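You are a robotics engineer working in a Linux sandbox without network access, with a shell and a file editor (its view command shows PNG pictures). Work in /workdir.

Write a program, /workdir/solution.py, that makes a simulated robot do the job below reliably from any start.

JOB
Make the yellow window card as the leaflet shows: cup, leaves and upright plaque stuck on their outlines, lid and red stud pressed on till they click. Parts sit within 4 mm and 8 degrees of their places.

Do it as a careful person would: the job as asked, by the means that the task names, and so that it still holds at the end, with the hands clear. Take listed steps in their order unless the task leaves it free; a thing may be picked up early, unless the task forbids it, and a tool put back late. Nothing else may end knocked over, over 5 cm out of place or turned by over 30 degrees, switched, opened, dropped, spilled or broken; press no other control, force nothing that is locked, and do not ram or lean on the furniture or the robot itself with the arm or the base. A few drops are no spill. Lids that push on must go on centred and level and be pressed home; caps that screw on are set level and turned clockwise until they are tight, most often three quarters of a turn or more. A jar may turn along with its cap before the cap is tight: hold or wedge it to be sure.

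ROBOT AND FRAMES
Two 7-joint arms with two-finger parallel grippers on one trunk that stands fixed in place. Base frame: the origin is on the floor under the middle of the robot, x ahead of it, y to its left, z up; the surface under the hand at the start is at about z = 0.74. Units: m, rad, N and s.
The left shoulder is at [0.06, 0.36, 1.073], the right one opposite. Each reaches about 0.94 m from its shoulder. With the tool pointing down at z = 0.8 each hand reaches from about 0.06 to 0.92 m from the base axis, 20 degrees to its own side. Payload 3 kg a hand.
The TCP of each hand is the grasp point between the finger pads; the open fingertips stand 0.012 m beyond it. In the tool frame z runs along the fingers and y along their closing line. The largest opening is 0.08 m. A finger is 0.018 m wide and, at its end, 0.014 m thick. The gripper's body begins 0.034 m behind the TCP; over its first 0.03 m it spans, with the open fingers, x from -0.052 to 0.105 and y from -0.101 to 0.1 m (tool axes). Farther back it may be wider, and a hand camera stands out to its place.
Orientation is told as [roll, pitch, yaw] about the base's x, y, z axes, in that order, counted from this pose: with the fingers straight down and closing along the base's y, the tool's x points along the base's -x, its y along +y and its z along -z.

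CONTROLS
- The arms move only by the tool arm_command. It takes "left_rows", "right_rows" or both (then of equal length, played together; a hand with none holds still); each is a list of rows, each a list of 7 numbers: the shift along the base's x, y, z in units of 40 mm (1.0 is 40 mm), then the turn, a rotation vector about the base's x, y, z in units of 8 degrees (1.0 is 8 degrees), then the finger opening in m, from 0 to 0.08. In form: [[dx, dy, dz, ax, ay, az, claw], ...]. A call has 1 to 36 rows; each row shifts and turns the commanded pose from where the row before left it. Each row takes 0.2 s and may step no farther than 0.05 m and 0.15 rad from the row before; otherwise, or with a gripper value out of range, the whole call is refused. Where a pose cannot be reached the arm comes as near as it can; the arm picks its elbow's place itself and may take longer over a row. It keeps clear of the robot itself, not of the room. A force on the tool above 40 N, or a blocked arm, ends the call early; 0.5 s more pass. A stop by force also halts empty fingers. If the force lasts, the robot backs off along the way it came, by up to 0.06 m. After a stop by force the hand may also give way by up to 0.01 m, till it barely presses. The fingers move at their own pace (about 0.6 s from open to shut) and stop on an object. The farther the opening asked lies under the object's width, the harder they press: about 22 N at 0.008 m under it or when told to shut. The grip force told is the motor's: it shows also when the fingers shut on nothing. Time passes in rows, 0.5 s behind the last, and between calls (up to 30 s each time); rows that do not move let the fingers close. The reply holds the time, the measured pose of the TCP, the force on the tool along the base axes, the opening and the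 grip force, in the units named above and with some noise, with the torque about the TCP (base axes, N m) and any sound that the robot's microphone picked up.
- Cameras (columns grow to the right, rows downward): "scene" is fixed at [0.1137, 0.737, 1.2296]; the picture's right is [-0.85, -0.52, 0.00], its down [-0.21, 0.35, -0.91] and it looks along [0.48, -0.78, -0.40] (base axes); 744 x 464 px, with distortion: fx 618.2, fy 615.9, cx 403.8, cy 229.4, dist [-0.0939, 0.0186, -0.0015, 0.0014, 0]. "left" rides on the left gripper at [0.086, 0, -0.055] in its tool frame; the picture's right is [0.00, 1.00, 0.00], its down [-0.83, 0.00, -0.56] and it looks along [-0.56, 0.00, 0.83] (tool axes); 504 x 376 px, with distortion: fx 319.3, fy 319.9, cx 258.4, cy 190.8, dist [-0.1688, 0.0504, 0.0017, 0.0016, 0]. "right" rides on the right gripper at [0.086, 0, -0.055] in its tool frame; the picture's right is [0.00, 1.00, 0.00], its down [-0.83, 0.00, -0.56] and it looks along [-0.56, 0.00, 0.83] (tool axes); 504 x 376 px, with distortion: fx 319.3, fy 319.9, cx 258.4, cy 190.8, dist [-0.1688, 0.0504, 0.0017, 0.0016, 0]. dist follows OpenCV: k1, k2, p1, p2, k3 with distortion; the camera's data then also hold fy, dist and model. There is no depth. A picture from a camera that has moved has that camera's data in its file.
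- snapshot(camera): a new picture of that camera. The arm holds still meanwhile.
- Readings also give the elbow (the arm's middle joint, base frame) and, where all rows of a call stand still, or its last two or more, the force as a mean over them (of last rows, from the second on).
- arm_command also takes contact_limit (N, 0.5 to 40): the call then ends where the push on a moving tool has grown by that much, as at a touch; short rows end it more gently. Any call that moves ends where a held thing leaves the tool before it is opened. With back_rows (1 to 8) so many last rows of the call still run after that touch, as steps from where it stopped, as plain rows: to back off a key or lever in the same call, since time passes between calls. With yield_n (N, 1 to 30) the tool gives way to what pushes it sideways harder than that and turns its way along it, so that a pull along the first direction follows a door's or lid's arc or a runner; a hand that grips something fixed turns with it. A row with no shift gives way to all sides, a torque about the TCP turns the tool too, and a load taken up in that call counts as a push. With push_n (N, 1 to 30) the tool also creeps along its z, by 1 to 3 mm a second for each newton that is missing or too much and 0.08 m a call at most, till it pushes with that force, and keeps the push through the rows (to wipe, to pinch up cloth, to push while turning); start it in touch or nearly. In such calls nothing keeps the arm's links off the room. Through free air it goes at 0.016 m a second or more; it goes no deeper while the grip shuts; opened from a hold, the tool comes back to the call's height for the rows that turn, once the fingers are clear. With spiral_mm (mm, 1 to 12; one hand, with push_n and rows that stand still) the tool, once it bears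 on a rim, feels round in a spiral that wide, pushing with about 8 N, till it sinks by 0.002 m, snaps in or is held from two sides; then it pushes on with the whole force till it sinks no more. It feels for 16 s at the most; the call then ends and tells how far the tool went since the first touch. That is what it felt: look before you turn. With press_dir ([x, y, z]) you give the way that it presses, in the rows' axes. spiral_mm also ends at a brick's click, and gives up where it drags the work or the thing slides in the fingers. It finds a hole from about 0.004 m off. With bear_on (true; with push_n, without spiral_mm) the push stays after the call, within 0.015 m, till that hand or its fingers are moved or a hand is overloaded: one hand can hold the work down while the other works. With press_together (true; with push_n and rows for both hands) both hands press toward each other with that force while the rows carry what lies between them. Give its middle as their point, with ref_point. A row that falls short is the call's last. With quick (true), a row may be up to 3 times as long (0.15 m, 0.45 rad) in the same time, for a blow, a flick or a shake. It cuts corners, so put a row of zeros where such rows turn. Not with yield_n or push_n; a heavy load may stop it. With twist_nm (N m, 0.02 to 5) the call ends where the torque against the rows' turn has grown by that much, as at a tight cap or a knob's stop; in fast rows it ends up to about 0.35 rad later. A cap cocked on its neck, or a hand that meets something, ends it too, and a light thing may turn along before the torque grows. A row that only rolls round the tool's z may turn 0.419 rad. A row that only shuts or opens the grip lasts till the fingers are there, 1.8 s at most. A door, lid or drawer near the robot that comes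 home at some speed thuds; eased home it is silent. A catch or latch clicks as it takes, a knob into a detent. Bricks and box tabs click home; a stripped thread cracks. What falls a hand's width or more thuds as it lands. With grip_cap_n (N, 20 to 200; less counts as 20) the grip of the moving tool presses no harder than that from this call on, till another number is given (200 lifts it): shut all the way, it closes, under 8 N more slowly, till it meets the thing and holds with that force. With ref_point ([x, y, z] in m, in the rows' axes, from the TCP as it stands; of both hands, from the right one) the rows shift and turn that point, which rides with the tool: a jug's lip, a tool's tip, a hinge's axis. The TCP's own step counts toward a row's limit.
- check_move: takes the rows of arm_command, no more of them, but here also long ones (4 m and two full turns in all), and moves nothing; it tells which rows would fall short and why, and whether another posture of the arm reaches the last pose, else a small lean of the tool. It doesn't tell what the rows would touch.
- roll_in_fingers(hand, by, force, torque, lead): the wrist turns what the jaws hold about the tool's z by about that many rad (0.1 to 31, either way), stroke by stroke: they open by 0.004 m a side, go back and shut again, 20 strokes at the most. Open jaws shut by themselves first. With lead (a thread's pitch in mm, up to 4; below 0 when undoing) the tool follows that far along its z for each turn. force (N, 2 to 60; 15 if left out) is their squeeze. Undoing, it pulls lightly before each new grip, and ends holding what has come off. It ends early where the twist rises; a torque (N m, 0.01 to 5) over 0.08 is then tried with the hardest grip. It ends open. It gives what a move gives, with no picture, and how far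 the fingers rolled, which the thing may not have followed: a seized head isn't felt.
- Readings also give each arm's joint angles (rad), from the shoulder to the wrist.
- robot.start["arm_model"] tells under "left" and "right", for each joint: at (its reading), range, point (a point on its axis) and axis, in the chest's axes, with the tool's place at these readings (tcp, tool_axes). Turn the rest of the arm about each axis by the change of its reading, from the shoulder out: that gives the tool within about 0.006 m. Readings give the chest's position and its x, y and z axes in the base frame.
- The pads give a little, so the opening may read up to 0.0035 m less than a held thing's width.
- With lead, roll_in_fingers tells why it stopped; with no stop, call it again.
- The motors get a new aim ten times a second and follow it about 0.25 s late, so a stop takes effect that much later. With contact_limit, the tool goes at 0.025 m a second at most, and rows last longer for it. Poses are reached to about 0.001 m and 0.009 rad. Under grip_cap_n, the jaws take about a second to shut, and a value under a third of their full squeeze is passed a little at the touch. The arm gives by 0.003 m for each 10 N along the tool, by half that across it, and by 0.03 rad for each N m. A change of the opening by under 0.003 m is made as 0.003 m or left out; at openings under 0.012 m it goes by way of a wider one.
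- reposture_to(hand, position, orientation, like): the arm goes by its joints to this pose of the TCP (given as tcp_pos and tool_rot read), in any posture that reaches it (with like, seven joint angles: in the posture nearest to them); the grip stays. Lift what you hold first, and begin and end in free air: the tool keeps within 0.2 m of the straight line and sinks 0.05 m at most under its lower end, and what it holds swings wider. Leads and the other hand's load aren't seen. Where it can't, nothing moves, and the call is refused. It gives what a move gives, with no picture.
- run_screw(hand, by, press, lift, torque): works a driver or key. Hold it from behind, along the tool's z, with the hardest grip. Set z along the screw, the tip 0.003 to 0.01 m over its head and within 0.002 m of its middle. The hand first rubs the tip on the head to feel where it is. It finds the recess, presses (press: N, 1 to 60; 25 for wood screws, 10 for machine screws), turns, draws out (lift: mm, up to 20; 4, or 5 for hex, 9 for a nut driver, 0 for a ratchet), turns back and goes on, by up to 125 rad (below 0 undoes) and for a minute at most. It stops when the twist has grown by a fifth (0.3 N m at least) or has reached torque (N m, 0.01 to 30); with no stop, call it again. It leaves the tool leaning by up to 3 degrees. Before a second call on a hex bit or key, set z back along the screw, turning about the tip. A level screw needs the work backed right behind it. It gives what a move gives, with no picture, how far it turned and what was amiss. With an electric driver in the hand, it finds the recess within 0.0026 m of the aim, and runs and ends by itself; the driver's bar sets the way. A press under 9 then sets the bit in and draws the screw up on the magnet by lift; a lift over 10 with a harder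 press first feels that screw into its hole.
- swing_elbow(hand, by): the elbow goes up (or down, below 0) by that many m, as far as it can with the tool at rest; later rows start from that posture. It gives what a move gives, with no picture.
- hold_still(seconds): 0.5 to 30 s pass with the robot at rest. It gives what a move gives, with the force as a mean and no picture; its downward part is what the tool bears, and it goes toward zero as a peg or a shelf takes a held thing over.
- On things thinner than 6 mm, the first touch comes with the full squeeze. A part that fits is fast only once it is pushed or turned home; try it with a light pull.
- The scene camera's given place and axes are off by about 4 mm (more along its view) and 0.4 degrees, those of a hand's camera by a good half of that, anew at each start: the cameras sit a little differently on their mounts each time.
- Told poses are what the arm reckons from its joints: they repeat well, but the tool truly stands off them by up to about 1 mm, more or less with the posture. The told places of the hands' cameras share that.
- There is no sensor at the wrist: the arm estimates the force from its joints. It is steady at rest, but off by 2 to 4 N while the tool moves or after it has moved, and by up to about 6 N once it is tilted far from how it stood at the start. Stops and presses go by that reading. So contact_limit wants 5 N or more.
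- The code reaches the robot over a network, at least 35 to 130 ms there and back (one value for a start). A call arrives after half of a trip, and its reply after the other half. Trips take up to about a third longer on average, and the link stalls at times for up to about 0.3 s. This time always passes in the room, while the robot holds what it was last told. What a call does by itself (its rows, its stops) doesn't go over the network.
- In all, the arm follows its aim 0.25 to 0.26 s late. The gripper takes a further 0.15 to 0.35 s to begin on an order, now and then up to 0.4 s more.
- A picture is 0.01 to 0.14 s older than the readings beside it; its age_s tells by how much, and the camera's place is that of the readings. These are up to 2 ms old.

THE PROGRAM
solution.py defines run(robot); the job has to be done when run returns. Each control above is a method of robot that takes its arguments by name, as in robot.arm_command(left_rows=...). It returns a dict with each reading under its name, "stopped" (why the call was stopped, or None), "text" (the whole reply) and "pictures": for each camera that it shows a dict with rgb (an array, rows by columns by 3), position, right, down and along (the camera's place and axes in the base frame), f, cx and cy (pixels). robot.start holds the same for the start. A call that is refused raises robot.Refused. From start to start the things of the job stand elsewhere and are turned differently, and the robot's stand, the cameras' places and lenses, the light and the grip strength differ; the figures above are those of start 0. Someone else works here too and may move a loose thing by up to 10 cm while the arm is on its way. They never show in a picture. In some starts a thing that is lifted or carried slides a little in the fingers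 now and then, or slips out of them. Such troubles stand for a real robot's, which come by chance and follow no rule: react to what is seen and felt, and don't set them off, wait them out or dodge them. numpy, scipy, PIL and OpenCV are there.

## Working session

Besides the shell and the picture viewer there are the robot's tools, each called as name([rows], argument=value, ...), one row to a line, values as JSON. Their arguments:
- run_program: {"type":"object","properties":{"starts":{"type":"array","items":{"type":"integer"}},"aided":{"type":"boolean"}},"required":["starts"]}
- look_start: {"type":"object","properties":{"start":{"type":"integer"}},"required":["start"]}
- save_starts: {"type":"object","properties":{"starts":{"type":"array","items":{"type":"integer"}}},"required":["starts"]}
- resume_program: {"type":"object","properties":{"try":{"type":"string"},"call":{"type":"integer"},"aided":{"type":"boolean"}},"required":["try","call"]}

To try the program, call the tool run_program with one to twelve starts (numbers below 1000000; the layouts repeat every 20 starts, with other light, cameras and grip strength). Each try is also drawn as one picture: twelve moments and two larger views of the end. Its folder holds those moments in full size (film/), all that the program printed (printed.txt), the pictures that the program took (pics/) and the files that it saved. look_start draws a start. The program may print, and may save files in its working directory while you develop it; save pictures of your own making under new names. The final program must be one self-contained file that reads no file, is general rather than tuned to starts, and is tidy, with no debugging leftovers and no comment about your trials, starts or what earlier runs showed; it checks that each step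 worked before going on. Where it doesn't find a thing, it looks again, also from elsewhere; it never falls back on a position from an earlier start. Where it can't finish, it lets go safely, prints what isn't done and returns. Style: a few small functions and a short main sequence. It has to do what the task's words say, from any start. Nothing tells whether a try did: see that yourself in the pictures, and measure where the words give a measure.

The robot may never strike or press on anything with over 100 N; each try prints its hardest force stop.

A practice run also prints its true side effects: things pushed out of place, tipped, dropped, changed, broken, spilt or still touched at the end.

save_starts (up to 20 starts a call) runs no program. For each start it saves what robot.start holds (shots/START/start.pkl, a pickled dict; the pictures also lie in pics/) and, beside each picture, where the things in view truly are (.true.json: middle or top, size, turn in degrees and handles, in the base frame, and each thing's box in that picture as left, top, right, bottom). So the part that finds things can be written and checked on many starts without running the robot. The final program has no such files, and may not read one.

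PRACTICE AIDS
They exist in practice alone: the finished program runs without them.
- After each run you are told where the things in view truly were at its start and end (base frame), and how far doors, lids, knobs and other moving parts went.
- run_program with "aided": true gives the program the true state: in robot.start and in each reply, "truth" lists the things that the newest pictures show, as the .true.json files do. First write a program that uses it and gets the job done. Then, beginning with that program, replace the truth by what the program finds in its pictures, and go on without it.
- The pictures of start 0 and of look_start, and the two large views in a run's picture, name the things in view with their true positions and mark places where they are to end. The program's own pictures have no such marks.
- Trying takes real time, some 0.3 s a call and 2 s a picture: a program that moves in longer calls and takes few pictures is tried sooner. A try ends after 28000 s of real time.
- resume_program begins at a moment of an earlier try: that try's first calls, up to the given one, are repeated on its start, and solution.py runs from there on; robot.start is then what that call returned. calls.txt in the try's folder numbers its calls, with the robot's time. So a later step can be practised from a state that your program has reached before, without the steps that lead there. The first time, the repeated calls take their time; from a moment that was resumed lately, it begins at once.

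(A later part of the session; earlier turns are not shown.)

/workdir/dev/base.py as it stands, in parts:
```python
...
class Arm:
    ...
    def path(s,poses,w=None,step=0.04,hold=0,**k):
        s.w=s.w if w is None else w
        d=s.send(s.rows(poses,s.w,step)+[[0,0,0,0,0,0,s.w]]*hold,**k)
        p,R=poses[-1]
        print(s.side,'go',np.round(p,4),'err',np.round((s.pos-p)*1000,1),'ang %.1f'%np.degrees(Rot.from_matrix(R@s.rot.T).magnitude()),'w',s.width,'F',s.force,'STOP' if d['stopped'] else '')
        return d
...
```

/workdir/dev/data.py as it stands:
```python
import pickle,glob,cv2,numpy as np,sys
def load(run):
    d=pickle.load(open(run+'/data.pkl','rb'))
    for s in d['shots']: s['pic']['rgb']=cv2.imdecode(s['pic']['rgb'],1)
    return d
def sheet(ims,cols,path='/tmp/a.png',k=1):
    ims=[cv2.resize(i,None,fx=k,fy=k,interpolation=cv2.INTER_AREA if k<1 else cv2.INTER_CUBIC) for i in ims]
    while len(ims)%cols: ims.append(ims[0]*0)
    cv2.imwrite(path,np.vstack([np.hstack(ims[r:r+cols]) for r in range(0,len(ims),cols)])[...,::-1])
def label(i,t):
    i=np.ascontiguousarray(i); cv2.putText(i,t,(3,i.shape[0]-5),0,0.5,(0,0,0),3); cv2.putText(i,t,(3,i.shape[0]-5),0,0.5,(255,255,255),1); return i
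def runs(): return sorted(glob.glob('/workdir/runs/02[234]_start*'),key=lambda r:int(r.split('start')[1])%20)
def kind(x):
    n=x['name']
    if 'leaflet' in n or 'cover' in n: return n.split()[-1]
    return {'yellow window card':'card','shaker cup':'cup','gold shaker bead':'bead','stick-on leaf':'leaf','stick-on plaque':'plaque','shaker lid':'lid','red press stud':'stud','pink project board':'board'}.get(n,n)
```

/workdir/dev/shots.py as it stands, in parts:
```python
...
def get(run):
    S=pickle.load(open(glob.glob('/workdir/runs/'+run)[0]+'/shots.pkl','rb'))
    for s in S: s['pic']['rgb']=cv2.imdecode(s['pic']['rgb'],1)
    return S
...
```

```bash
cd /workdir; cat dev/p2.py
```

```text
# ---------------------------------------------------------------- one hand

class Hand:
    """An arm with its gripper and camera, and the thing that it holds."""

    def __init__(self, robot, side):
        self.robot, self.side = robot, side
        self.sign = 1 if side == 'left' else -1
        self.shoulder = np.array([0.06, 0.36 * self.sign, 1.073])
        self.home = pose(0.38, 0.35 * self.sign, 1.0)
        self.opening, self.kind, self.held = 0.08, None, None
        self.read(robot.start)
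        self.mount = mounting_error(robot.start['pictures'][side], self.pose)

    def read(self, reply):
        roll, pitch, yaw = np.degrees(reply[self.side + '_tool_rot'])
        self.pose = pose(*reply[self.side + '_tcp_pos'], yaw, -pitch, roll)
        self.width, self.reply = reply[self.side + '_width'], reply

    def look(self):
        return View(self.robot.snapshot(camera=self.side)['pictures'][self.side], self.mount)

    def attitude(self, of):
        """Yaw, lean and roll, with the yaw counted within the wrist's range."""
        yaw, lean, roll = angles(of)
        return np.array([wrap(yaw, -65 * self.sign), lean, roll])

    def strain(self, goal):
        """How far the pose lies beyond comfortable reach or on the other hand's side, in mm and degrees."""
        arm = goal[:3, 3] + 0.2 * goal[:3, 2] - self.shoulder
        twist = self.attitude(goal)[0] - np.degrees(np.arctan2(arm[1], arm[0])) + 45 * self.sign
        across = -1000 * self.sign * goal[1, 3]
        return np.maximum([1000 * np.linalg.norm(arm) - 790, abs(twist) - 150, across - 170, across / 200], 0).sum()

    def send(self, rows, **options):
        """Plays the rows; tells whether they were stopped."""
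        for first in range(0, len(rows), 36):
            part = [[*map(float, row), self.opening] for row in rows[first:first + 36]]
            self.read(self.robot.arm_command(**{self.side + '_rows': part}, **options))
            if self.reply['stopped']:
                return True
        return False

    def move(self, *path, step=0.035, **options):
        """Goes through the poses, step metres a row; tells whether it was stopped."""
        rows, start = [], self.pose
        for goal in path:
            shift, a, b = goal[:3, 3] - start[:3, 3], self.attitude(start), self.attitude(goal)
            count = int(max(np.linalg.norm(shift) / step, np.linalg.norm(b - a) / 7.5)) + 1
            turns = [pose(0, 0, 0, *between)[:3, :3] for between in np.linspace(a, b, count + 1)]
            rows += [[*shift / count / 0.04, *Rotation.from_matrix(new @ old.T).as_rotvec(degrees=True) / 8]
                     for old, new in zip(turns, turns[1:])]
            start = goal
        return self.send(rows + [np.zeros(6)], **options)

    def touch(self, goal, force=6):
        """Eases toward the pose till it meets something; tells whether it did."""
        return self.move(goal, step=0.0025, contact_limit=force)

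    def press(self, force, **options):
        self.send(np.zeros((8, 6)), push_n=force, press_dir=[0, 0, -1], **options)

    def set_fingers(self, opening):
        self.opening = opening
        self.send(np.zeros((2, 6)), grip_cap_n=20 if self.kind == 'cup' else 200)

    def holds(self):
        if self.kind and abs(self.width - GRIPS[self.kind].width) > 0.004:
            self.kind = None
        return self.kind is not None

    def lift(self, height):
        self.move(raised(self.pose, height), step=0.015)

    def take(self, kind, goal):
        """Comes down to the pose, grips and lifts; tells whether it holds the thing."""
        self.move(raised(goal, 0.02), step=0.01)
        if self.move(goal, step=0.005, contact_limit=8) and self.pose[2, 3] > goal[2, 3] + 0.002:
            self.lift(0.03)
            return False
        self.kind = kind
        self.set_fingers(0)
        if self.holds():
            self.lift(0.035)
        if not self.holds():
            self.release()
        return self.holds()

    def set_down(self, goal):
        """Lowers the held thing till it touches, a little below the pose at most."""
        self.move(raised(goal, 0.008), step=0.005)
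        self.touch(raised(goal, -0.005))

    def release(self):
        self.kind = None
        self.set_fingers(min(self.width + 0.012, 0.08))
        self.lift(0.04)


# ---------------------------------------------------------------- where things go and how they are gripped

RING, POST = pose(0, 0.030, 0.0013), pose(0.038, -0.020, 0.003)
LEAVES = pose(-0.016, -0.027, 0.0026, yaw=-35), pose(0.013, -0.032, 0.0026, yaw=35)
PLAQUE = pose(0, -0.060, 0.0026, yaw=90)
CUP_HEIGHT, CUP_FLOOR, LID_SEAT = 0.016, 0.003, 0.009

# The width between the pads, the opening on the way down, the fingertips' height over the foot.
Grip = namedtuple('Grip', 'width opening tips')
GRIPS = {'cup': Grip(0.0475, 0.066, 0.003), 'lid': Grip(0.0545, 0.072, 0.002),
         'bead': Grip(0.015, 0.032, 0.003), 'stud': Grip(0.016, 0.032, 0.002),
         'leaf': Grip(0.012, 0.028, 0.0017), 'plaque': Grip(0.055, 0.07, 0.0017)}
AROUND = tuple(range(-180, 180, 10))
LEANS = 0, 8, 15, -8, -15, -22, -30


def gripping(kind, lean):
    """The hand's pose in the frame of the thing, which it meets near its fingertips' low corner."""
    back = np.clip(0.00025 * lean, -0.005, 0.005)
    rise = (0.009 - abs(back)) * abs(np.sin(np.radians(lean)))
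    return pose(z=GRIPS[kind].tips + rise, lean=lean) @ pose(back, 0, 0.012)


def alike(kind):
    """The turns that leave a thing as it is."""
    return {'leaf': (0, 180), 'plaque': (0,)}.get(kind, AROUND)


def hand_points(kind):
    """The outermost points of the open hand."""
    grip = GRIPS[kind]
    tips = [(x, y, -0.012) for x in (-0.009, 0, 0.009)
            for y in np.linspace(grip.width / 2 + 0.003, grip.opening / 2 + 0.014, 6)]
    half = np.array(tips + [(0, grip.opening / 2 + 0.03, 0.015), (0.02, 0.1, 0.034), (-0.02, 0.1, 0.034),
                            (0.052, 0.018, 0.036), (-0.101, 0.012, 0.043)])
    return np.vstack([half, half * [1, -1, 1]])


# ---------------------------------------------------------------- the bench

class Bench:
    """Both hands and what they have seen."""

    def __init__(self, robot):
        self.left, self.right = self.hands = Hand(robot, 'left'), Hand(robot, 'right')
        self.things = {kind: [] for kind in GRIPS}
        self.board = self.card = None
        self.card_kind = 'card'
        self.fixed = []

    # -- knowing where things are

    def survey(self, round_=0):
        """Looks over the whole board with the free hands, from other places in each round."""
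        views = []
        for hand in self.hands:
            side = (0.21, 0.12, 0.3)[round_] * hand.sign
            hand.opening = hand.opening if hand.kind else 0.08
            for x, lean in ((0.70, -10), (0.55, -28)):
                self.travel(hand, pose(x + 0.03 * round_, side, 1.04 - 0.03 * round_, lean=lean))
                views.append(hand.look())
        if self.board is None:
            self.board = find_board(views)
        self.note(views, GRIPS)
        self.card = next(iter(find(views, self.card_kind, self.board)), self.card)

    def note(self, views, kinds):
        """Replaces what was known of these kinds by what the pictures show."""
        for kind in kinds:
            seen = find(views, kind, self.board)
            unseen = [t for t in self.things[kind]
                      if nearest(seen, t, 0.015) is None and not any(view.shows(t) for view in views)]
            self.things[kind] = seen + unseen

    def loose(self, kind):
        """The known things of this kind that are not in their places yet."""
        done = [self.card @ place for other, place in self.fixed if other == kind]
        return [t for t in self.things[kind] if nearest(done, t, 0.02 if kind == 'bead' else 0.008) is None]

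    def locate(self, kind):
        for round_ in range(4):
            if self.card is not None and self.loose(kind):
                return self.loose(kind)[0]
            if round_ < 3:
                self.survey(round_)
        raise Unfinished(f'no {kind} is in sight' if self.card is not None else 'the card is not in sight')

    def track_card(self, view):
        """Brings the card's pose up to date; tells whether it lies about where it did."""
        card, share = measure(view, self.card_kind, self.card)
        if share > 0.15 and gap(card, self.card) < 0.01:
            self.card = card
            return True
        return False

    def find_card(self, hand):
        """Finds the card from above its last place, or else anywhere on the board."""
        for round_ in range(4):
            x, y = self.card[:2, 3]
            self.travel(hand, pose(min(x, 0.72), y, BOARD + 0.2, lean=-8))
            for card in find([hand.look()], self.card_kind, self.board)[:1]:
                self.card = card
                return
            if round_ < 3:
                self.survey(round_)
        raise Unfinished('the card is not in sight')

    # -- keeping clear

    def relief(self, but):
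        """A function that gives the height of what stands under points, leaving out one place."""
        grid = plane((0.2, 1.1), (-0.7, 0.7), 0, 0.002)
        (near, far), (right, left) = self.board
        x, y = grid[..., 0], grid[..., 1]
        height = np.where((near < x) & (x < far) & (right < y) & (y < left), BOARD, TABLE)
        u, v, _ = np.moveaxis(carry(np.linalg.inv(self.card), grid), -1, 0)
        if self.card_kind == 'card':
            height = np.where((abs(u + 0.1) < 0.05) & (abs(v) < 0.075), BOARD - 0.22 * (u + 0.05), height)
        for kind, things in self.things.items():
            for thing in things:
                if gap(thing, but) > 0.007:
                    here = np.hypot(x - thing[0, 3], y - thing[1, 3]) < LOOKS[kind].radius
                    height[here] = np.maximum(height[here], BOARD + LOOKS[kind].height)
        leaflet = TABLE + 1.7 * (x - max(far + 0.015, but[0, 3] + 0.02))
        height = np.float32(np.maximum(height, leaflet))
        layers = np.dstack([cv2.dilate(height, cv2.getStructuringElement(cv2.MORPH_ELLIPSE, (n, n))) for n in (3, 5, 9)])
        return lambda points: layers[tuple(np.clip(np.rint((points[:, :2] - grid[0, 0, :2]) / 0.002).astype(int),
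                                                   0, np.array(height.shape) - 1).T)]

    def cost(self, hand, kind, goal, relief):
        """How awkward a hand pose is: out of reach, in the way of things, or turned far."""
        points = carry(goal, hand_points(kind))
        crowding = np.maximum(relief(points) - points[:, 2:], 0).max(0) @ [4000, 1500, 500]
        yaw, lean, roll = hand.attitude(goal)
        return 5 * hand.strain(goal) + crowding + 0.02 * abs(yaw) + 0.25 * (abs(lean) + abs(roll))

    def plan_grasp(self, hand, kind, thing, place, leans, rigid=False):
        """The hand's pose on the thing that serves best both there and at its place."""
        here, there = self.relief(thing), self.relief(place)
        options = []
        for lean in leans:
            grips = [pose(yaw=yaw) @ gripping(kind, lean) for yaw in (AROUND if not LOOKS[kind].period else (0, 180))]
            taking = np.array([self.cost(hand, kind, thing @ grip, here) for grip in grips])
            placing = np.array([self.cost(hand, kind, place @ grip, there) for grip in grips])
            turning = [0.01 * np.abs(hand.attitude(thing @ grip) - hand.attitude(hand.pose)).sum() for grip in grips]
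            free = len(alike(kind)) > 1 and not rigid
            options += zip(taking + turning + (placing.min() if free else placing), grips)
        return min(options, key=lambda option: option[0])

    def travel(self, hand, goal):
        """Moves high over the board and turns well short of the leaflet; the other hand makes way."""
        other = self.right if hand is self.left else self.left
        if gap(other.pose, other.home) > 0.01 and goal is not hand.home and other.pose[2, 3] > BOARD + 0.04:
            self.travel(other, other.home)
        path = [raised(p, max(BOARD + 0.07 - p[2, 3], 0)) for p in (hand.pose, goal)]
        if np.abs(hand.attitude(goal) - hand.attitude(hand.pose)).max() > 20:
            limit = min(self.board[0, 1] - 0.07, 0.75) if self.board is not None else 0.75
            path[1:1] = [pose(x=min(limit - p[0, 3], 0)) @ p for p in path]
        for _ in range(3):
            if not hand.move(*path, goal) and np.linalg.norm((hand.pose - goal)[:3, 3]) < 0.004:
                return
            if hand.reply['stopped']:
                hand.lift(0.02)
            path = []
        raise Unfinished(f'the {hand.side} hand cannot get where it has to go')

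    # -- taking and setting down

    def pick(self, kind, place, hands=None, leans=LEANS):
        """Takes up a loose thing of this kind, to go to the place; gives the hand that holds it."""
        for _ in range(2 * TRIES):
            thing = self.locate(kind)
            plans = {h: self.plan_grasp(h, kind, thing, place, leans) for h in hands or self.hands}
            hand = min(plans, key=lambda h: plans[h][0])
            hand.opening = GRIPS[kind].opening
            self.travel(hand, raised(thing @ plans[hand][1], HOVER))
            self.note([hand.look()], GRIPS)
            thing = nearest(self.things[kind], thing, 0.02)
            if thing is not None and self.grasp(hand, kind, thing, self.plan_grasp(hand, kind, thing, place, leans)[1]):
                return hand
        raise Unfinished(f'the {kind} cannot be picked up')

    def grasp(self, hand, kind, thing, grip):
        """Takes a last look from close by, grips and lifts; tells whether the hand holds the thing."""
        self.travel(hand, raised(thing @ grip, CLOSE))
        self.things[kind] = [t for t in self.things[kind] if t is not thing]
        seen = find([hand.look()], kind, self.board)
        self.things[kind] = seen + [t for t in self.things[kind] if nearest(seen, t, 0.015) is None]
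        close = nearest(seen, thing, 0.006)
        if close is None:
            return False
        if kind == 'leaf':
            close = max(close, close @ pose(yaw=180), key=lambda t: t[:3, 0] @ thing[:3, 0])
        if not hand.take(kind, close @ grip):
            return False
        hand.held = np.linalg.inv(grip) @ pose(yaw=angles(grip)[0] * (not LOOKS[kind].period))
        self.things = {k: [t for t in things if gap(t, close) > 0.01] for k, things in self.things.items()}
        return True

    def check_hold(self, hand, view):
        """Measures how the thing sits in the fingers; tells whether it is still there."""
        if not hand.holds():
            return False
        sideways = hand.kind == 'plaque' or hand.kind == 'leaf'
        spread = (4, 1, 1.5, 4 if sideways else 0.1, 4, 1)
        thing, share = fit(view, LOOKS[hand.kind], hand.pose @ hand.held, spread, 0.004)
        if share > 0.3:
            hand.held = within(hand.pose, thing)
        return True

    def plan_placing(self, hand, place):
        """The place, turned in the way that is handiest for the held thing."""
        relief, grip = self.relief(place), np.linalg.inv(hand.held)
        return min((pose(yaw=yaw) for yaw in alike(hand.kind)),
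                   key=lambda turn: self.cost(hand, hand.kind, place @ turn @ grip, relief))

    def bring(self, hand, place, aim=None):
        """Lines the held thing up over a place on the card; gives the hand's pose for setting it there.

        aim, given the picture from high above, may shift the place. Gives None if the thing is lost.
        """
        for _ in range(TRIES):
            turn = self.plan_placing(hand, self.card @ place)
            for height in (HOVER, 0.015):
                self.travel(hand, raised(self.card @ place @ turn @ np.linalg.inv(hand.held), height))
                view = hand.look()
                if not self.check_hold(hand, view):
                    return None
                if not self.track_card(view):
                    self.find_card(hand)
                    break
                if aim and height == HOVER:
                    place = aim(view)
            else:
                return self.card @ place @ turn @ np.linalg.inv(hand.held)
        raise Unfinished('the card cannot be made out from close by')

    def inspect(self, hand, kind):
        """Looks down on the card from over the hand; gives the things of this kind in the card's frame."""
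        hand.lift(BOARD + 0.1 - hand.pose[2, 3])
        view = hand.look()
        if not self.track_card(view):
            self.find_card(hand)
            view = hand.look()
        self.note([view], [kind])
        return [within(self.card, thing) for thing in self.things[kind]]
```

```bash
cd /workdir; cat dev/p3.py; cat dev/debug.py; cat dev/shots.py
```

```text
# ---------------------------------------------------------------- the steps

def sits(things, place, period=0):
    """The thing that lies on the place, well within what the job allows, or None."""
    thing = nearest(things, place, 0.003)
    if thing is not None and (not period or abs(wrap(angles(within(place, thing))[0], 0, period)) < 6):
        return thing


def stick_cup(bench):
    for _ in range(TRIES):
        bench.locate('cup')
        hand = bench.pick('cup', bench.card @ RING)
        goal = bench.bring(hand, RING)
        if goal is not None:
            hand.set_down(goal)
            hand.press(12)
            hand.release()
            cup = sits(bench.inspect(hand, 'cup'), RING)
            if cup is not None:
                bench.fixed.append(('cup', pose(*cup[:2, 3], RING[2, 3])))
                return
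    raise Unfinished('the cup does not sit on its ring')


def fill_cup(bench):
    cup = dict(bench.fixed)['cup']
    bench.fixed.append(('bead', cup))
    for turn in (0, 120, 240):
        place = cup @ pose(yaw=turn) @ pose(0.011, 0, CUP_HEIGHT + 0.0015 - GRIPS['bead'].tips)
        for _ in range(TRIES):
            hand = bench.pick('bead', bench.card @ place)
            goal = bench.bring(hand, place)
            if goal is not None:
                hand.move(goal, step=0.005)
                hand.release()
                bench.inspect(hand, 'bead')
                break
        else:
            raise Unfinished('a bead does not get into the cup')


def click(hand, goal, force=25):
    """Presses the held thing down on its seat; tells whether it clicked."""
    hand.move(raised(goal, 0.011), step=0.005)
    hand.touch(raised(goal, -0.003))
    heard = hand.reply.get('heard')
    if heard != 'snap' and hand.holds():
        hand.move(raised(hand.pose, -0.02), step=0.002, contact_limit=force)
        heard = hand.reply.get('heard')
    return heard == 'snap'


def close_cup(bench):
    seat = dict(bench.fixed)['cup'] @ pose(z=LID_SEAT)

    def over_cup(view):
        cup, share = fit(view, LOOKS['cup'], bench.card @ seat @ pose(z=-LID_SEAT), (3, 3, 1, 0.1, 0.5, 0.5))
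        return pose(*within(bench.card, cup)[:2, 3], seat[2, 3]) if share > 0.5 else seat

    for _ in range(TRIES):
        hand = bench.pick('lid', bench.card @ seat)
        goal = bench.bring(hand, seat, over_cup)
        if goal is not None:
            clicked = click(hand, goal)
            hand.release()
            if sits(bench.inspect(hand, 'lid'), seat) is not None and clicked:
                bench.fixed.append(('lid', seat))
                return
    raise Unfinished('the lid does not click')


def folding_place(bench):
    """Where both hands reach the card best, with its hinge to the left."""
    x, y = bench.board.mean(1)
    return pose(np.clip(0.62, x - 0.07, x + 0.04), np.clip(-0.03, y - 0.09, y + 0.05), BOARD, yaw=-90)


def ready_stud(bench, card):
    """Sees that the stud lies where the right hand gets it while the left one holds the card shut."""
    for _ in range(TRIES):
        stud = bench.locate('stud')
        (near, far), (right, _) = bench.board
        x, y = stud[:2, 3]
        if near < x < min(far - 0.02, 0.78) and right < y < card[1, 3] - 0.13:
            return
        others = bench.things['leaf'] + bench.things['plaque'] + [bench.card @ pose(-0.05 * i, 0.04 * j)
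                                                                    for i in range(-1, 4) for j in range(-2, 3)]
        spots = [pose(x, y, BOARD) for x in np.arange(near + 0.03, 0.72, 0.02)
                 for y in card[1, 3] - np.arange(0.16, 0.28, 0.02)]
        spot = min(spots, key=lambda s: gap(s, card) + (nearest(others, s, 0.07) is not None))
        hand = bench.pick('stud', spot)
        goal = spot @ bench.plan_placing(hand, spot) @ np.linalg.inv(hand.held)
        bench.travel(hand, raised(goal, CLOSE))
        hand.set_down(goal)
        hand.release()
        hand.lift(0.035)
        bench.note([hand.look()], ['stud'])
    raise Unfinished('the stud cannot be put within reach')


def turn_card(bench, target):
    """Carries the card by its lid to the target, turning it over the middle of the board."""
    seat = dict(bench.fixed)['lid']
    for _ in range(TRIES):
        off = within(target, bench.card)
        if gap(bench.card, target) < 0.02 and abs(angles(off)[0]) < 8:
            return
        plans = {h: bench.plan_grasp(h, 'lid', bench.card @ seat, target @ seat, LEANS, True) for h in bench.hands}
        hand = min(plans, key=lambda h: plans[h][0])
        grip, hand.opening = seat @ plans[hand][1], GRIPS['lid'].opening
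        bench.travel(hand, raised(bench.card @ grip, HOVER))
        if bench.track_card(hand.look()) and hand.take('lid', bench.card @ grip):
            goal = raised(target @ grip, 0.035)
            middle = pose(bench.board[0].mean() - 0.04, target[1, 3], goal[2, 3])
            path = [np.c_[p[:, :3], middle[:, 3]] for p in (hand.pose, goal)]
            hand.move(*path, goal, step=0.02)
            if hand.holds():
                hand.set_down(target @ grip)
                bench.card = target
            hand.release()
        bench.things['cup'] = bench.things['lid'] = bench.things['bead'] = []
        bench.find_card(hand)
    raise Unfinished('the card cannot be turned for folding')


def on_cover(card, radius, angle, lean):
    """The left hand's pose with its fingertips' edge on the cover, that far from the hinge."""
    return card @ pose(-0.05, -0.063, 0.0013, lean=-angle) @ pose(-radius, lean=angle + lean) @ pose(-0.009, 0, 0.012)


LIFTING = ((0.096, 9, 20), (0.095, 15, 25), (0.094, 22, 30), (0.092, 30, 35), (0.09, 45, 40),
           (0.088, 60, 45), (0.088, 75, 45), (0.088, 90, 45), (0.086, 100, 45))
FOLDING = (0.078, 110, 45), (0.064, 120, 40), (0.052, 130, 34), (0.042, 140, 27)
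SHUTTING = (0.042, 150, 22), (0.042, 160, 20)


def fold_cover(bench):
    """The right hand pins the back panel while the left one swings the cover over and keeps it down."""
    left, right = bench.hands
    bench.find_card(left)
    card = bench.card
    left.opening, right.opening = 0.0, 0.08
    under = on_cover(card, 0.112, 4.5, 18)
    bench.travel(left, raised(under, 0.02))
    left.move(under, step=0.01, contact_limit=6)
    pin = card @ pose(0.042, -0.054, 0.0013, 180, 17, 3) @ pose(0.009, 0.054, 0.012)
    bench.travel(right, raised(pin, 0.012))
    right.touch(raised(pin, -0.004), 5)
    right.press(15, bear_on=True)
    left.move(on_cover(card, 0.096, 5, 18), step=0.005)
    left.move(*(on_cover(card, *at) for at in LIFTING), step=0.012)
    left.move(*(on_cover(card, *at) for at in FOLDING), step=0.005)
    right.move(card @ pose(0.005, 0, 0.015) @ within(card, right.pose),
               card @ pose(0.085, 0, 0.075) @ within(card, right.pose), step=0.02)
    left.move(*(on_cover(card, *at) for at in SHUTTING), raised(on_cover(card, 0.042, 180, 20), 0.006), step=0.004)
    bench.card_kind = 'shut card'


def press_stud(bench):
    for _ in range(TRIES):
        hand = bench.pick('stud', bench.card @ POST, [bench.right], (12,))
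        goal = bench.bring(hand, POST)
        if goal is not None:
            clicked = click(hand, goal)
            hand.release()
            if sits(bench.inspect(hand, 'stud'), POST) is not None and clicked:
                bench.fixed.append(('stud', POST))
                bench.left.lift(0.04)
                return
    raise Unfinished('the stud does not click')


def stick_on(bench, kind, place):
    """Sets a leaf or the plaque on its outline, lets go and presses it down with the shut fingers."""
    for _ in range(TRIES):
        hand = bench.pick(kind, bench.card @ place, leans=(0,))
        goal = bench.bring(hand, place)
        if goal is None:
            continue
        hand.set_down(goal)
        hand.release()
        thing = sits(bench.inspect(hand, kind), place, 180 if kind == 'leaf' else 360)
        if thing is not None:
            top = pose(*(bench.card @ thing)[:2, 3], BOARD + place[2, 3] + 0.017, angles(goal)[0])
            hand.opening = 0.0
            bench.travel(hand, raised(top, 0.012))
            hand.touch(raised(top, -0.005))
            hand.press(11)
            hand.lift(0.04)
            if sits(bench.inspect(hand, kind), place, 180 if kind == 'leaf' else 360) is not None:
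                bench.fixed.append((kind, place))
                return
    raise Unfinished(f'the {kind} does not sit on its outline')


def shut_card(bench):
    target = folding_place(bench)
    ready_stud(bench, target)
    turn_card(bench, target)
    fold_cover(bench)


STEPS = {'cup': stick_cup, 'beads': fill_cup, 'lid': close_cup, 'fold': shut_card, 'stud': press_stud,
         'first leaf': lambda bench: stick_on(bench, 'leaf', LEAVES[0]),
         'second leaf': lambda bench: stick_on(bench, 'leaf', LEAVES[1]),
         'plaque': lambda bench: stick_on(bench, 'plaque', PLAQUE)}


def clear_away(bench):
    """Sets down what a hand still holds and takes both hands back."""
    for hand in bench.hands[::-1]:
        if hand.holds():
            hand.move(raised(hand.pose, TABLE - hand.pose[2, 3]), step=0.004, contact_limit=6)
            hand.release()
        hand.lift(0.03)
    for hand in bench.hands:
        bench.travel(hand, hand.home)


def run(robot):
    bench, to_do = Bench(robot), list(STEPS)
    try:
        for name, step in STEPS.items():
            step(bench)
            to_do.remove(name)
        print('The card is made.')
    except (Unfinished, robot.Refused) as trouble:
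        print(f'Not done: {", ".join(to_do)} ({trouble}).')
    clear_away(bench)


# ======== dev only ========
import pickle, sys, traceback, os
np.set_printoptions(precision=1,suppress=True,linewidth=200)
LOG=open('log.txt','w'); SHOTS=[]; G={'truth':[], 'n':0}
def log(*a): print(*a,file=LOG,flush=True)
def fmt(p): return f'{np.round(p[:3,3]*1000,1).tolist()}{np.round(angles(p),1).tolist()}'.replace(', ',' ')
def tkind(x):
    n=x['name']
    if 'leaflet' in n or 'cover' in n: return n.split()[-1]
    return {'yellow window card':'card','shaker cup':'cup','gold shaker bead':'bead','stick-on leaf':'leaf','stick-on plaque':'plaque','shaker lid':'lid','red press stud':'stud'}.get(n,n)
def true(kind,p):
    c=[x for x in G['truth'] if tkind(x)==kind.split()[-1]]
    if not c: return 'T?'
    x=min(c,key=lambda x:np.linalg.norm(np.array(x['centre'])-p[:3,3]))
    e=(carry(p,np.array([0,0,x['size'][2]/2]))-x['centre'])*1000
    return f"Terr{np.round(e,1).tolist()} yaw{x['yaw']} tilt{x['tilt']}".replace(', ',' ')
class Spy:
    def __init__(s,r): s.r=r; s.start=r.start; s.Refused=r.Refused
    def __getattr__(s,n):
        def f(**k):
            d=getattr(s.r,n)(**k); G['n']+=1
            if n=='snapshot':
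                G['truth']=d.get('truth') or []; h=G['bench'].left if k['camera']=='left' else G['bench'].right
                p=dict(d['pictures'][k['camera']]); p['rgb']=cv2.imencode('.png',p['rgb'])[1]
                who=[fr.name for fr in traceback.extract_stack() if fr.name not in('f','w','look','<lambda>','run','<module>','<listcomp>')][-2:]
                SHOTS.append(dict(n=G['n'],who=who,side=h.side,pic=p,truth=G['truth'],pose=h.pose,kind=h.kind,held=h.held,mount=h.mount,card=G['bench'].card,board=G['bench'].board,card_kind=G['bench'].card_kind))
                log(G['n'],'  snap',h.side[0],'/'.join(who))
            elif n=='arm_command':
                side='left' if 'left_rows' in k else 'right'; o={a:b for a,b in k.items() if 'rows' not in a and a!='press_dir'}
                if o or d['stopped'] or d.get('heard'):
                    log(G['n'],'   ',side[0],o,'z',d[side+'_tcp_pos'][2],'w',d[side+'_width'],'F',d[side+'_wrist_force'],(d['stopped'] or '')[:60],d.get('heard') or '')
            return d
        return f
def spy(cls,name,after):
    g=getattr(cls,name) if cls else globals()[name]
    def w(*a,**k):
        r=g(*a,**k); m=after(r,*a,**k)
        if m: log(G['n'],name,m)
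        return r
    setattr(cls,name,w) if cls else globals().__setitem__(name,w)
_fit=fit
def fit(*a,**k):
    r=_fit(*a,**k); G['share']=round(float(r[1]),2); return r
spy(Bench,'__init__',lambda r,b,robot:G.__setitem__('bench',b))
spy(Bench,'survey',lambda r,b,*a:str({k:len(v) for k,v in b.things.items()})+(' card '+fmt(b.card) if b.card is not None else ''))
spy(Bench,'track_card',lambda r,b,v:f"{r} {G['share']} {fmt(b.card)} {true('card',b.card)}")
spy(Bench,'find_card',lambda r,b,h:f"{fmt(b.card)} {true('card',b.card)}")
spy(Bench,'check_hold',lambda r,b,h,v:f"{r} {h.kind} {G['share']} {fmt(h.held)} {true(h.kind,h.pose@h.held) if r else ''}")
spy(Bench,'inspect',lambda r,b,h,k:k+' '+' '.join(fmt(t)+true(k,b.card@t) for t in r if gap(t,pose())<.1))
spy(Bench,'grasp',lambda r,b,h,k,t,g:f"{r} {h.side} {k} {fmt(t)} grip {angles(g)}")
spy(Bench,'travel',lambda r,b,h,g:np.linalg.norm((h.pose-g)[:3,3])>.002 and f"off {(h.pose-g)[:3,3]*1000} at {fmt(g)}")
_run=run
def run(robot):
    for n in list(STEPS):
        def w(b,n=n,f=STEPS[n]):
            log(G['n'],'=== step',n)
            if n==STOP: raise Unfinished('dev stop')
            f(b)
        STEPS[n]=w
    try: _run(Spy(robot))
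    except Exception: traceback.print_exc(file=LOG); print(traceback.format_exc()[-400:])
    finally: pickle.dump(SHOTS,open('shots.pkl','wb')); LOG.close()
import sys,glob,pickle,cv2,numpy as np; sys.path.insert(0,'/workdir/dev')
from data import sheet,label
def get(run):
    S=pickle.load(open(glob.glob('/workdir/runs/'+run)[0]+'/shots.pkl','rb'))
    for s in S: s['pic']['rgb']=cv2.imdecode(s['pic']['rgb'],1)
    return S
if __name__=='__main__':
    S=get(sys.argv[1]); ns=[int(a) for a in sys.argv[4:]]
    sheet([label(np.ascontiguousarray(s['pic']['rgb'][::-1,::-1]),f"{s['n']} {s['who'][-1]}") for s in S if s['n'] in ns or not ns],int(sys.argv[2]),k=float(sys.argv[3]))
```

```bash
cd /workdir; ls runs | tail -5; cat runs/026*/log.txt | cut -c1-220 | head -120; ls runs/026*
```

```text
024_start117
024_start118
024_start119
025_start200
026_start200
0 === step cup
3   snap l locate/survey
5   snap l locate/survey
8   snap r locate/survey
10   snap r locate/survey
10 survey {'cup': 1, 'lid': 2, 'bead': 3, 'stud': 1, 'leaf': 2, 'plaque': 1} card [620.4 -85.2 750.7][-89.8 0.0 0.2]
13   snap l stick_cup/pick
15   snap l pick/grasp
17     l {'contact_limit': 8} z 0.766 w 0.066 F [-1.2, -0.1, 1.8]  
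18     l {'grip_cap_n': 20} z 0.766 w 0.0474 F [-1.0, -0.2, 1.8]  
19 grasp True left cup [583.6 134.2 750.6][-0.0 0.0 -0.2] grip [ 0. -0.  0.]
21   snap l stick_cup/bring
21 check_hold True cup 0.68 [-0.1 0.2 -15.6][-0.0 -0.0 0.0] Terr[-1.1 -0.0 0.9] yaw-61.0 tilt0
21 track_card True 0.57 [619.3 -84.7 750.6][-90.0 0.3 0.2] Terr[-0.7 0.3 0.6] yaw-90.0 tilt0
23   snap l stick_cup/bring
23 check_hold True cup 0.84 [0.2 0.2 -15.7][0.0 -0.2 0.0] Terr[-0.3 0.5 0.0] yaw-61.0 tilt0
23 track_card True 0.27 [619.3 -84.6 750.9][-90.1 0.4 0.1] Terr[-0.7 0.5 0.9] yaw-90.0 tilt0
25     l {'contact_limit': 6} z 0.7675 w 0.0474 F [-0.4, -0.9, 3.1] stopped in row 7 (left hand): the force on the tool changed  
26     l {'push_n': 12} z 0.7674 w 0.0474 F [-3.0, 0.0, 12.6]  
27     l {'grip_cap_n': 200} z 0.7673 w 0.0592 F [-0.2, -0.5, 2.2]  
30   snap l stick_cup/inspect
30 track_card True 0.63 [620.6 -85.3 751.0][-90.1 0.6 0.2] Terr[-0.4 -0.3 1.0] yaw-90.0 tilt0
30 inspect cup [0.4 30.6 0.9][90.1 -0.1 0.4]Terr[0.1 0.3 0.0] yaw-61.0 tilt0
30 === step beads
32   snap l fill_cup/pick
34   snap l pick/grasp
36     l {'contact_limit': 8} z 0.7653 w 0.0322 F [-0.2, 0.8, 0.1]  
37     l {'grip_cap_n': 200} z 0.7653 w 0.0143 F [-0.2, 0.9, 0.1]  
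38 grasp True left bead [528.6 123.1 750.2][-0.0 0.0 -0.0] grip [ 0. -0.  0.]
40   snap l fill_cup/bring
40 check_hold True bead 0.82 [-0.7 -0.1 -15.3][0.0 1.6 0.0] Terr[-0.2 -0.4 -0.3] yaw-92.0 tilt0
40 track_card True 0.57 [620.1 -85.5 750.9][-90.1 0.6 0.1] Terr[-0.9 -0.4 0.9] yaw-90.0 tilt0
42   snap l fill_cup/bring
42 check_hold True bead 0.6 [0.0 0.2 -15.5][0.0 1.5 0.0] Terr[0.6 -0.3 -0.6] yaw-92.0 tilt2
42 track_card True 0.39 [620.4 -85.1 751.3][-90.1 0.6 0.2] Terr[-0.6 -0.1 1.3] yaw-90.0 tilt0
44     l {'grip_cap_n': 200} z 0.7831 w 0.0264 F [-0.9, -1.5, 1.5]  
47   snap l fill_cup/inspect
47 track_card True 0.57 [620.3 -85.2 751.2][-90.1 0.6 0.2] Terr[-0.7 -0.1 1.2] yaw-90.0 tilt0
47 inspect bead [10.8 29.9 -1.4][90.1 -0.2 0.6]Terr[3.2 -0.0 -4.6] yaw-86.0 tilt0
49   snap l fill_cup/pick
51   snap l pick/grasp
53     l {'contact_limit': 8} z 0.7654 w 0.0322 F [-0.9, -2.2, 0.1]  
54     l {'grip_cap_n': 200} z 0.7654 w 0.0143 F [-0.8, -2.1, 0.2]  
55     l {} z 0.8004 w 0.0 F [-1.5, -0.6, -0.4] stopped in row 4 (left hand): the held thing left the tool;  
56     l {'grip_cap_n': 200} z 0.8004 w 0.0121 F [-1.4, -0.6, -0.5]  
57 grasp False left bead [471.9 285.8 750.3][-0.0 0.0 -0.0] grip [ 0. -0.  0.]
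59   snap l fill_cup/pick
61   snap l pick/grasp
63     l {'contact_limit': 8} z 0.7644 w 0.0319 F [-1.4, -0.8, -1.3]  
64     l {'grip_cap_n': 200} z 0.7644 w 0.0146 F [-1.3, -0.8, -1.3]  
65 grasp True left bead [471.2 286.2 750.3][-0.0 0.0 -0.0] grip [ 0. -0.  0.]
67   snap l fill_cup/bring
67 check_hold True bead 0.68 [0.9 0.1 -15.1][-0.0 1.8 -0.0] Terr[1.5 0.1 -0.5] yaw25.0 tilt0
67 track_card True 0.63 [620.3 -84.9 751.0][-90.1 0.6 0.2] Terr[-0.7 0.1 1.0] yaw-90.0 tilt0
69   snap l fill_cup/bring
69 check_hold True bead 0.55 [1.1 -0.0 -15.4][-0.0 1.6 -0.0] Terr[1.0 0.0 -1.4] yaw24.0 tilt2
69 track_card True 0.41 [620.1 -85.1 751.0][-90.1 0.6 0.1] Terr[-0.9 -0.1 1.0] yaw-90.0 tilt0
71     l {'grip_cap_n': 200} z 0.7819 w 0.0264 F [1.3, -2.1, 0.0]  
74   snap l fill_cup/inspect
74 track_card True 0.61 [620.2 -85.1 750.9][-90.1 0.7 0.1] Terr[-0.8 -0.0 0.9] yaw-90.0 tilt0
74 inspect bead [-4.9 41.5 -0.8][90.1 -0.1 0.7]Terr[2.8 -0.2 -4.3] yaw24.0 tilt0 [11.4 29.5 -1.2][90.1 -0.1 0.7]Terr[2.7 -0.6 -4.5] yaw-86.0 tilt0
77   snap r fill_cup/pick
79   snap r pick/grasp
81     r {'contact_limit': 8} z 0.7657 w 0.0325 F [-0.7, 0.4, 0.0]  
82     r {'grip_cap_n': 200} z 0.7657 w 0.0146 F [-0.5, 0.6, 0.2]  
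83     r {} z 0.8001 w 0.0 F [0.6, 0.8, -0.9] stopped in row 4 (right hand): the held thing left the tool; 
84     r {'grip_cap_n': 200} z 0.8001 w 0.0121 F [0.6, 0.6, -1.0]  
85 grasp False right bead [506.0 -82.0 750.1][-0.0 -0.0 0.0] grip [ 0. -0.  0.]
87   snap r fill_cup/pick
89   snap r pick/grasp
91     r {'contact_limit': 8} z 0.7648 w 0.0319 F [0.0, 1.0, 0.6]  
92     r {'grip_cap_n': 200} z 0.7648 w 0.0143 F [0.0, 1.1, 0.7]  
93 grasp True right bead [509.0 -85.0 750.1][-0.0 -0.0 0.0] grip [ 0. -0.  0.]
95   snap r fill_cup/bring
95 check_hold True bead 0.88 [1.0 -0.3 -15.2][0.0 2.1 0.0] Terr[0.9 0.2 -0.7] yaw-28.0 tilt1
95 track_card True 0.67 [620.1 -85.4 751.2][-89.9 0.6 0.1] Terr[-0.9 -0.3 1.2] yaw-90.0 tilt0
97   snap r fill_cup/bring
97 check_hold True bead 0.53 [1.4 -0.4 -15.3][0.0 1.2 0.0] Terr[1.2 -0.0 -1.1] yaw-28.0 tilt2
97 track_card True 0.42 [620.1 -85.1 751.4][-89.9 0.4 -0.0] Terr[-0.9 -0.1 1.4] yaw-90.0 tilt0
99     r {'grip_cap_n': 200} z 0.7827 w 0.0264 F [0.3, 0.3, 0.3]  
102   snap r fill_cup/inspect
102 track_card True 0.64 [620.3 -85.4 751.2][-89.9 0.5 -0.1] Terr[-0.7 -0.3 1.2] yaw-90.0 tilt0
102 inspect bead [-5.0 42.5 -1.1][89.9 0.1 0.5]Terr[3.8 -0.3 -4.5] yaw24.0 tilt0 [11.9 30.4 -1.4][89.9 0.1 0.5]Terr[3.8 -0.2 -4.6] yaw-86.0 tilt0 [-6.5 23.7 -1.1][89.9 0.0 0.5]Terr[3.0 0.1 -4.5] yaw-31.0 tilt0
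102 === step lid
105   snap l close_cup/pick
107   snap l pick/grasp
109     l {'contact_limit': 8} z 0.7651 w 0.0719 F [-0.5, -0.8, 2.0]  
110     l {'grip_cap_n': 200} z 0.7651 w 0.0546 F [-0.4, -0.9, 2.0]  
111 grasp True left lid [669.9 319.3 750.2][-0.0 0.2 0.0] grip [ 0. -0.  0.]
113   snap l close_cup/bring
113 check_hold True lid 0.75 [-0.1 0.4 -14.0][0.0 -0.1 -0.4] Terr[-1.0 -0.1 1.6] yaw59.0 tilt1
113 track_card True 0.54 [620.3 -84.9 751.2][-90.1 0.6 0.0] Terr[-0.7 0.2 1.2] yaw-90.0 tilt0
115   snap l close_cup/bring
115 check_hold True lid 1.0 [-0.3 0.0 -13.8][0.0 0.4 -0.6] Terr[-0.8 0.4 1.8] yaw59.0 tilt1
115 track_card True 0.36 [619.9 -85.0 751.1][-90.1 0.5 0.0] Terr[-1.1 0.0 1.1] yaw-90.0 tilt0
117     l {'contact_limit': 6} z 0.7768 w 0.0546 F [0.4, -0.1, 1.7] stopped in row 6 (left hand): the force on the tool changed  
118     l {'contact_limit': 25} z 0.7754 w 0.0546 F [0.5, -0.4, 2.8] stopped in row 10 (left hand): the force on the tool changed snap
119     l {'grip_cap_n': 200} z 0.7742 w 0.0667 F [0.9, 0.6, 0.2]  
122   snap l close_cup/inspect
122 track_card True 0.63 [621.2 -85.2 751.3][-90.1 0.3 -0.0] Terr[-0.8 -0.2 1.3] yaw-90.0 tilt0
122 inspect lid [-3.5 31.4 7.7][90.1 1.0 0.3]Terr[0.5 0.3 -1.0] yaw59.0 tilt0
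125   snap r close_cup/pick
127   snap r pick/grasp
129     r {'contact_limit': 8} z 0.7752 w 0.0722 F [0.5, -0.1, 0.1]  
130     r {'grip_cap_n': 200} z 0.7753 w 0.0546 F [0.0, 0.7, -0.4]  
131 grasp True right lid [653.0 -81.8 758.6][-0.0 0.9 -0.0] grip [ 0. -0.  0.]
133   snap r close_cup/bring
133 check_hold True lid 1.0 [-2.1 0.1 -13.7][-0.0 -0.8 0.1] Terr[-0.1 0.3 1.0] yaw59.0 tilt0
133 track_card True 0.53 [621.2 -85.3 751.6][-89.9 0.2 -0.1] Terr[-0.8 -0.3 1.6] yaw-90.0 tilt0
135   snap r close_cup/bring
135 check_hold True lid 1.0 [-2.2 -0.3 -13.9][-0.0 -0.6 0.1] Terr[-0.4 -0.1 0.9] yaw59.0 tilt1
135 track_card True 0.3 [621.2 -85.2 751.6][-90.0 0.3 -0.2] Terr[-0.8 -0.2 1.6] yaw-90.0 tilt0
137     r {'contact_limit': 6} z 0.7753 w 0.0546 F [-0.1, 0.1, 1.1] stopped in row 7 (right hand): the force on the tool changed 
138     r {'contact_limit': 25} z 0.7744 w 0.0542 F [0.6, 0.4, 2.4] stopped in row 10 (right hand): the force on the tool change 
139     r {'grip_cap_n': 200} z 0.7733 w 0.0663 F [-0.1, 0.7, -0.3]  
142   snap r close_cup/inspect
142 track_card True 0.59 [621.9 -85.4 751.5][-89.9 0.2 -0.2] Terr[-0.1 -0.4 1.5] yaw-90.0 tilt0
142 inspect lid [0.2 31.9 7.4][89.9 0.8 0.2]Terr[1.8 -0.6 -1.2] yaw58.0 tilt0
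144   snap r close_cup/pick
146   snap r pick/grasp
calls.txt
film
film.png
log.txt
pics
printed.txt
shots.pkl
solution.py
```

```bash
cd /workdir; cat runs/026*/printed.txt | head; python - <<'E'
import sys; sys.path.insert(0,'dev')
from shots import get
S=get('026*')
for s in S:
    if s['n'] in (21,23,30,102,113,115,122,133,142,153):
        print(s['n'],s['who'], s['pose'][:3,3].round(4))
        for x in s['truth']:
            if any(k in x['name'] for k in('cup','lid','card','bead')): print('   ',x['name'],x['centre'],x['yaw'],x['tilt'])
E
```

```text
Not done: lid, fold, stud, first leaf, second leaf, plaque (the card is not in sight).
21 ['stick_cup', 'bring'] [ 0.6509 -0.0852  0.8425]
    yellow window card [0.62, -0.085, 0.754] -90.0 0
    shaker cup [0.652, -0.085, 0.834] -61.0 0
    gold shaker bead [0.506, -0.082, 0.754] -30.0 0
    gold shaker bead [0.529, 0.123, 0.754] -92.0 0
    gold shaker bead [0.472, 0.286, 0.754] 14.0 0
    shaker lid [0.67, 0.319, 0.755] 59.0 0Traceback (most recent call last):
  File "<stdin>", line 8, in <module>
KeyError: 'yaw'
```

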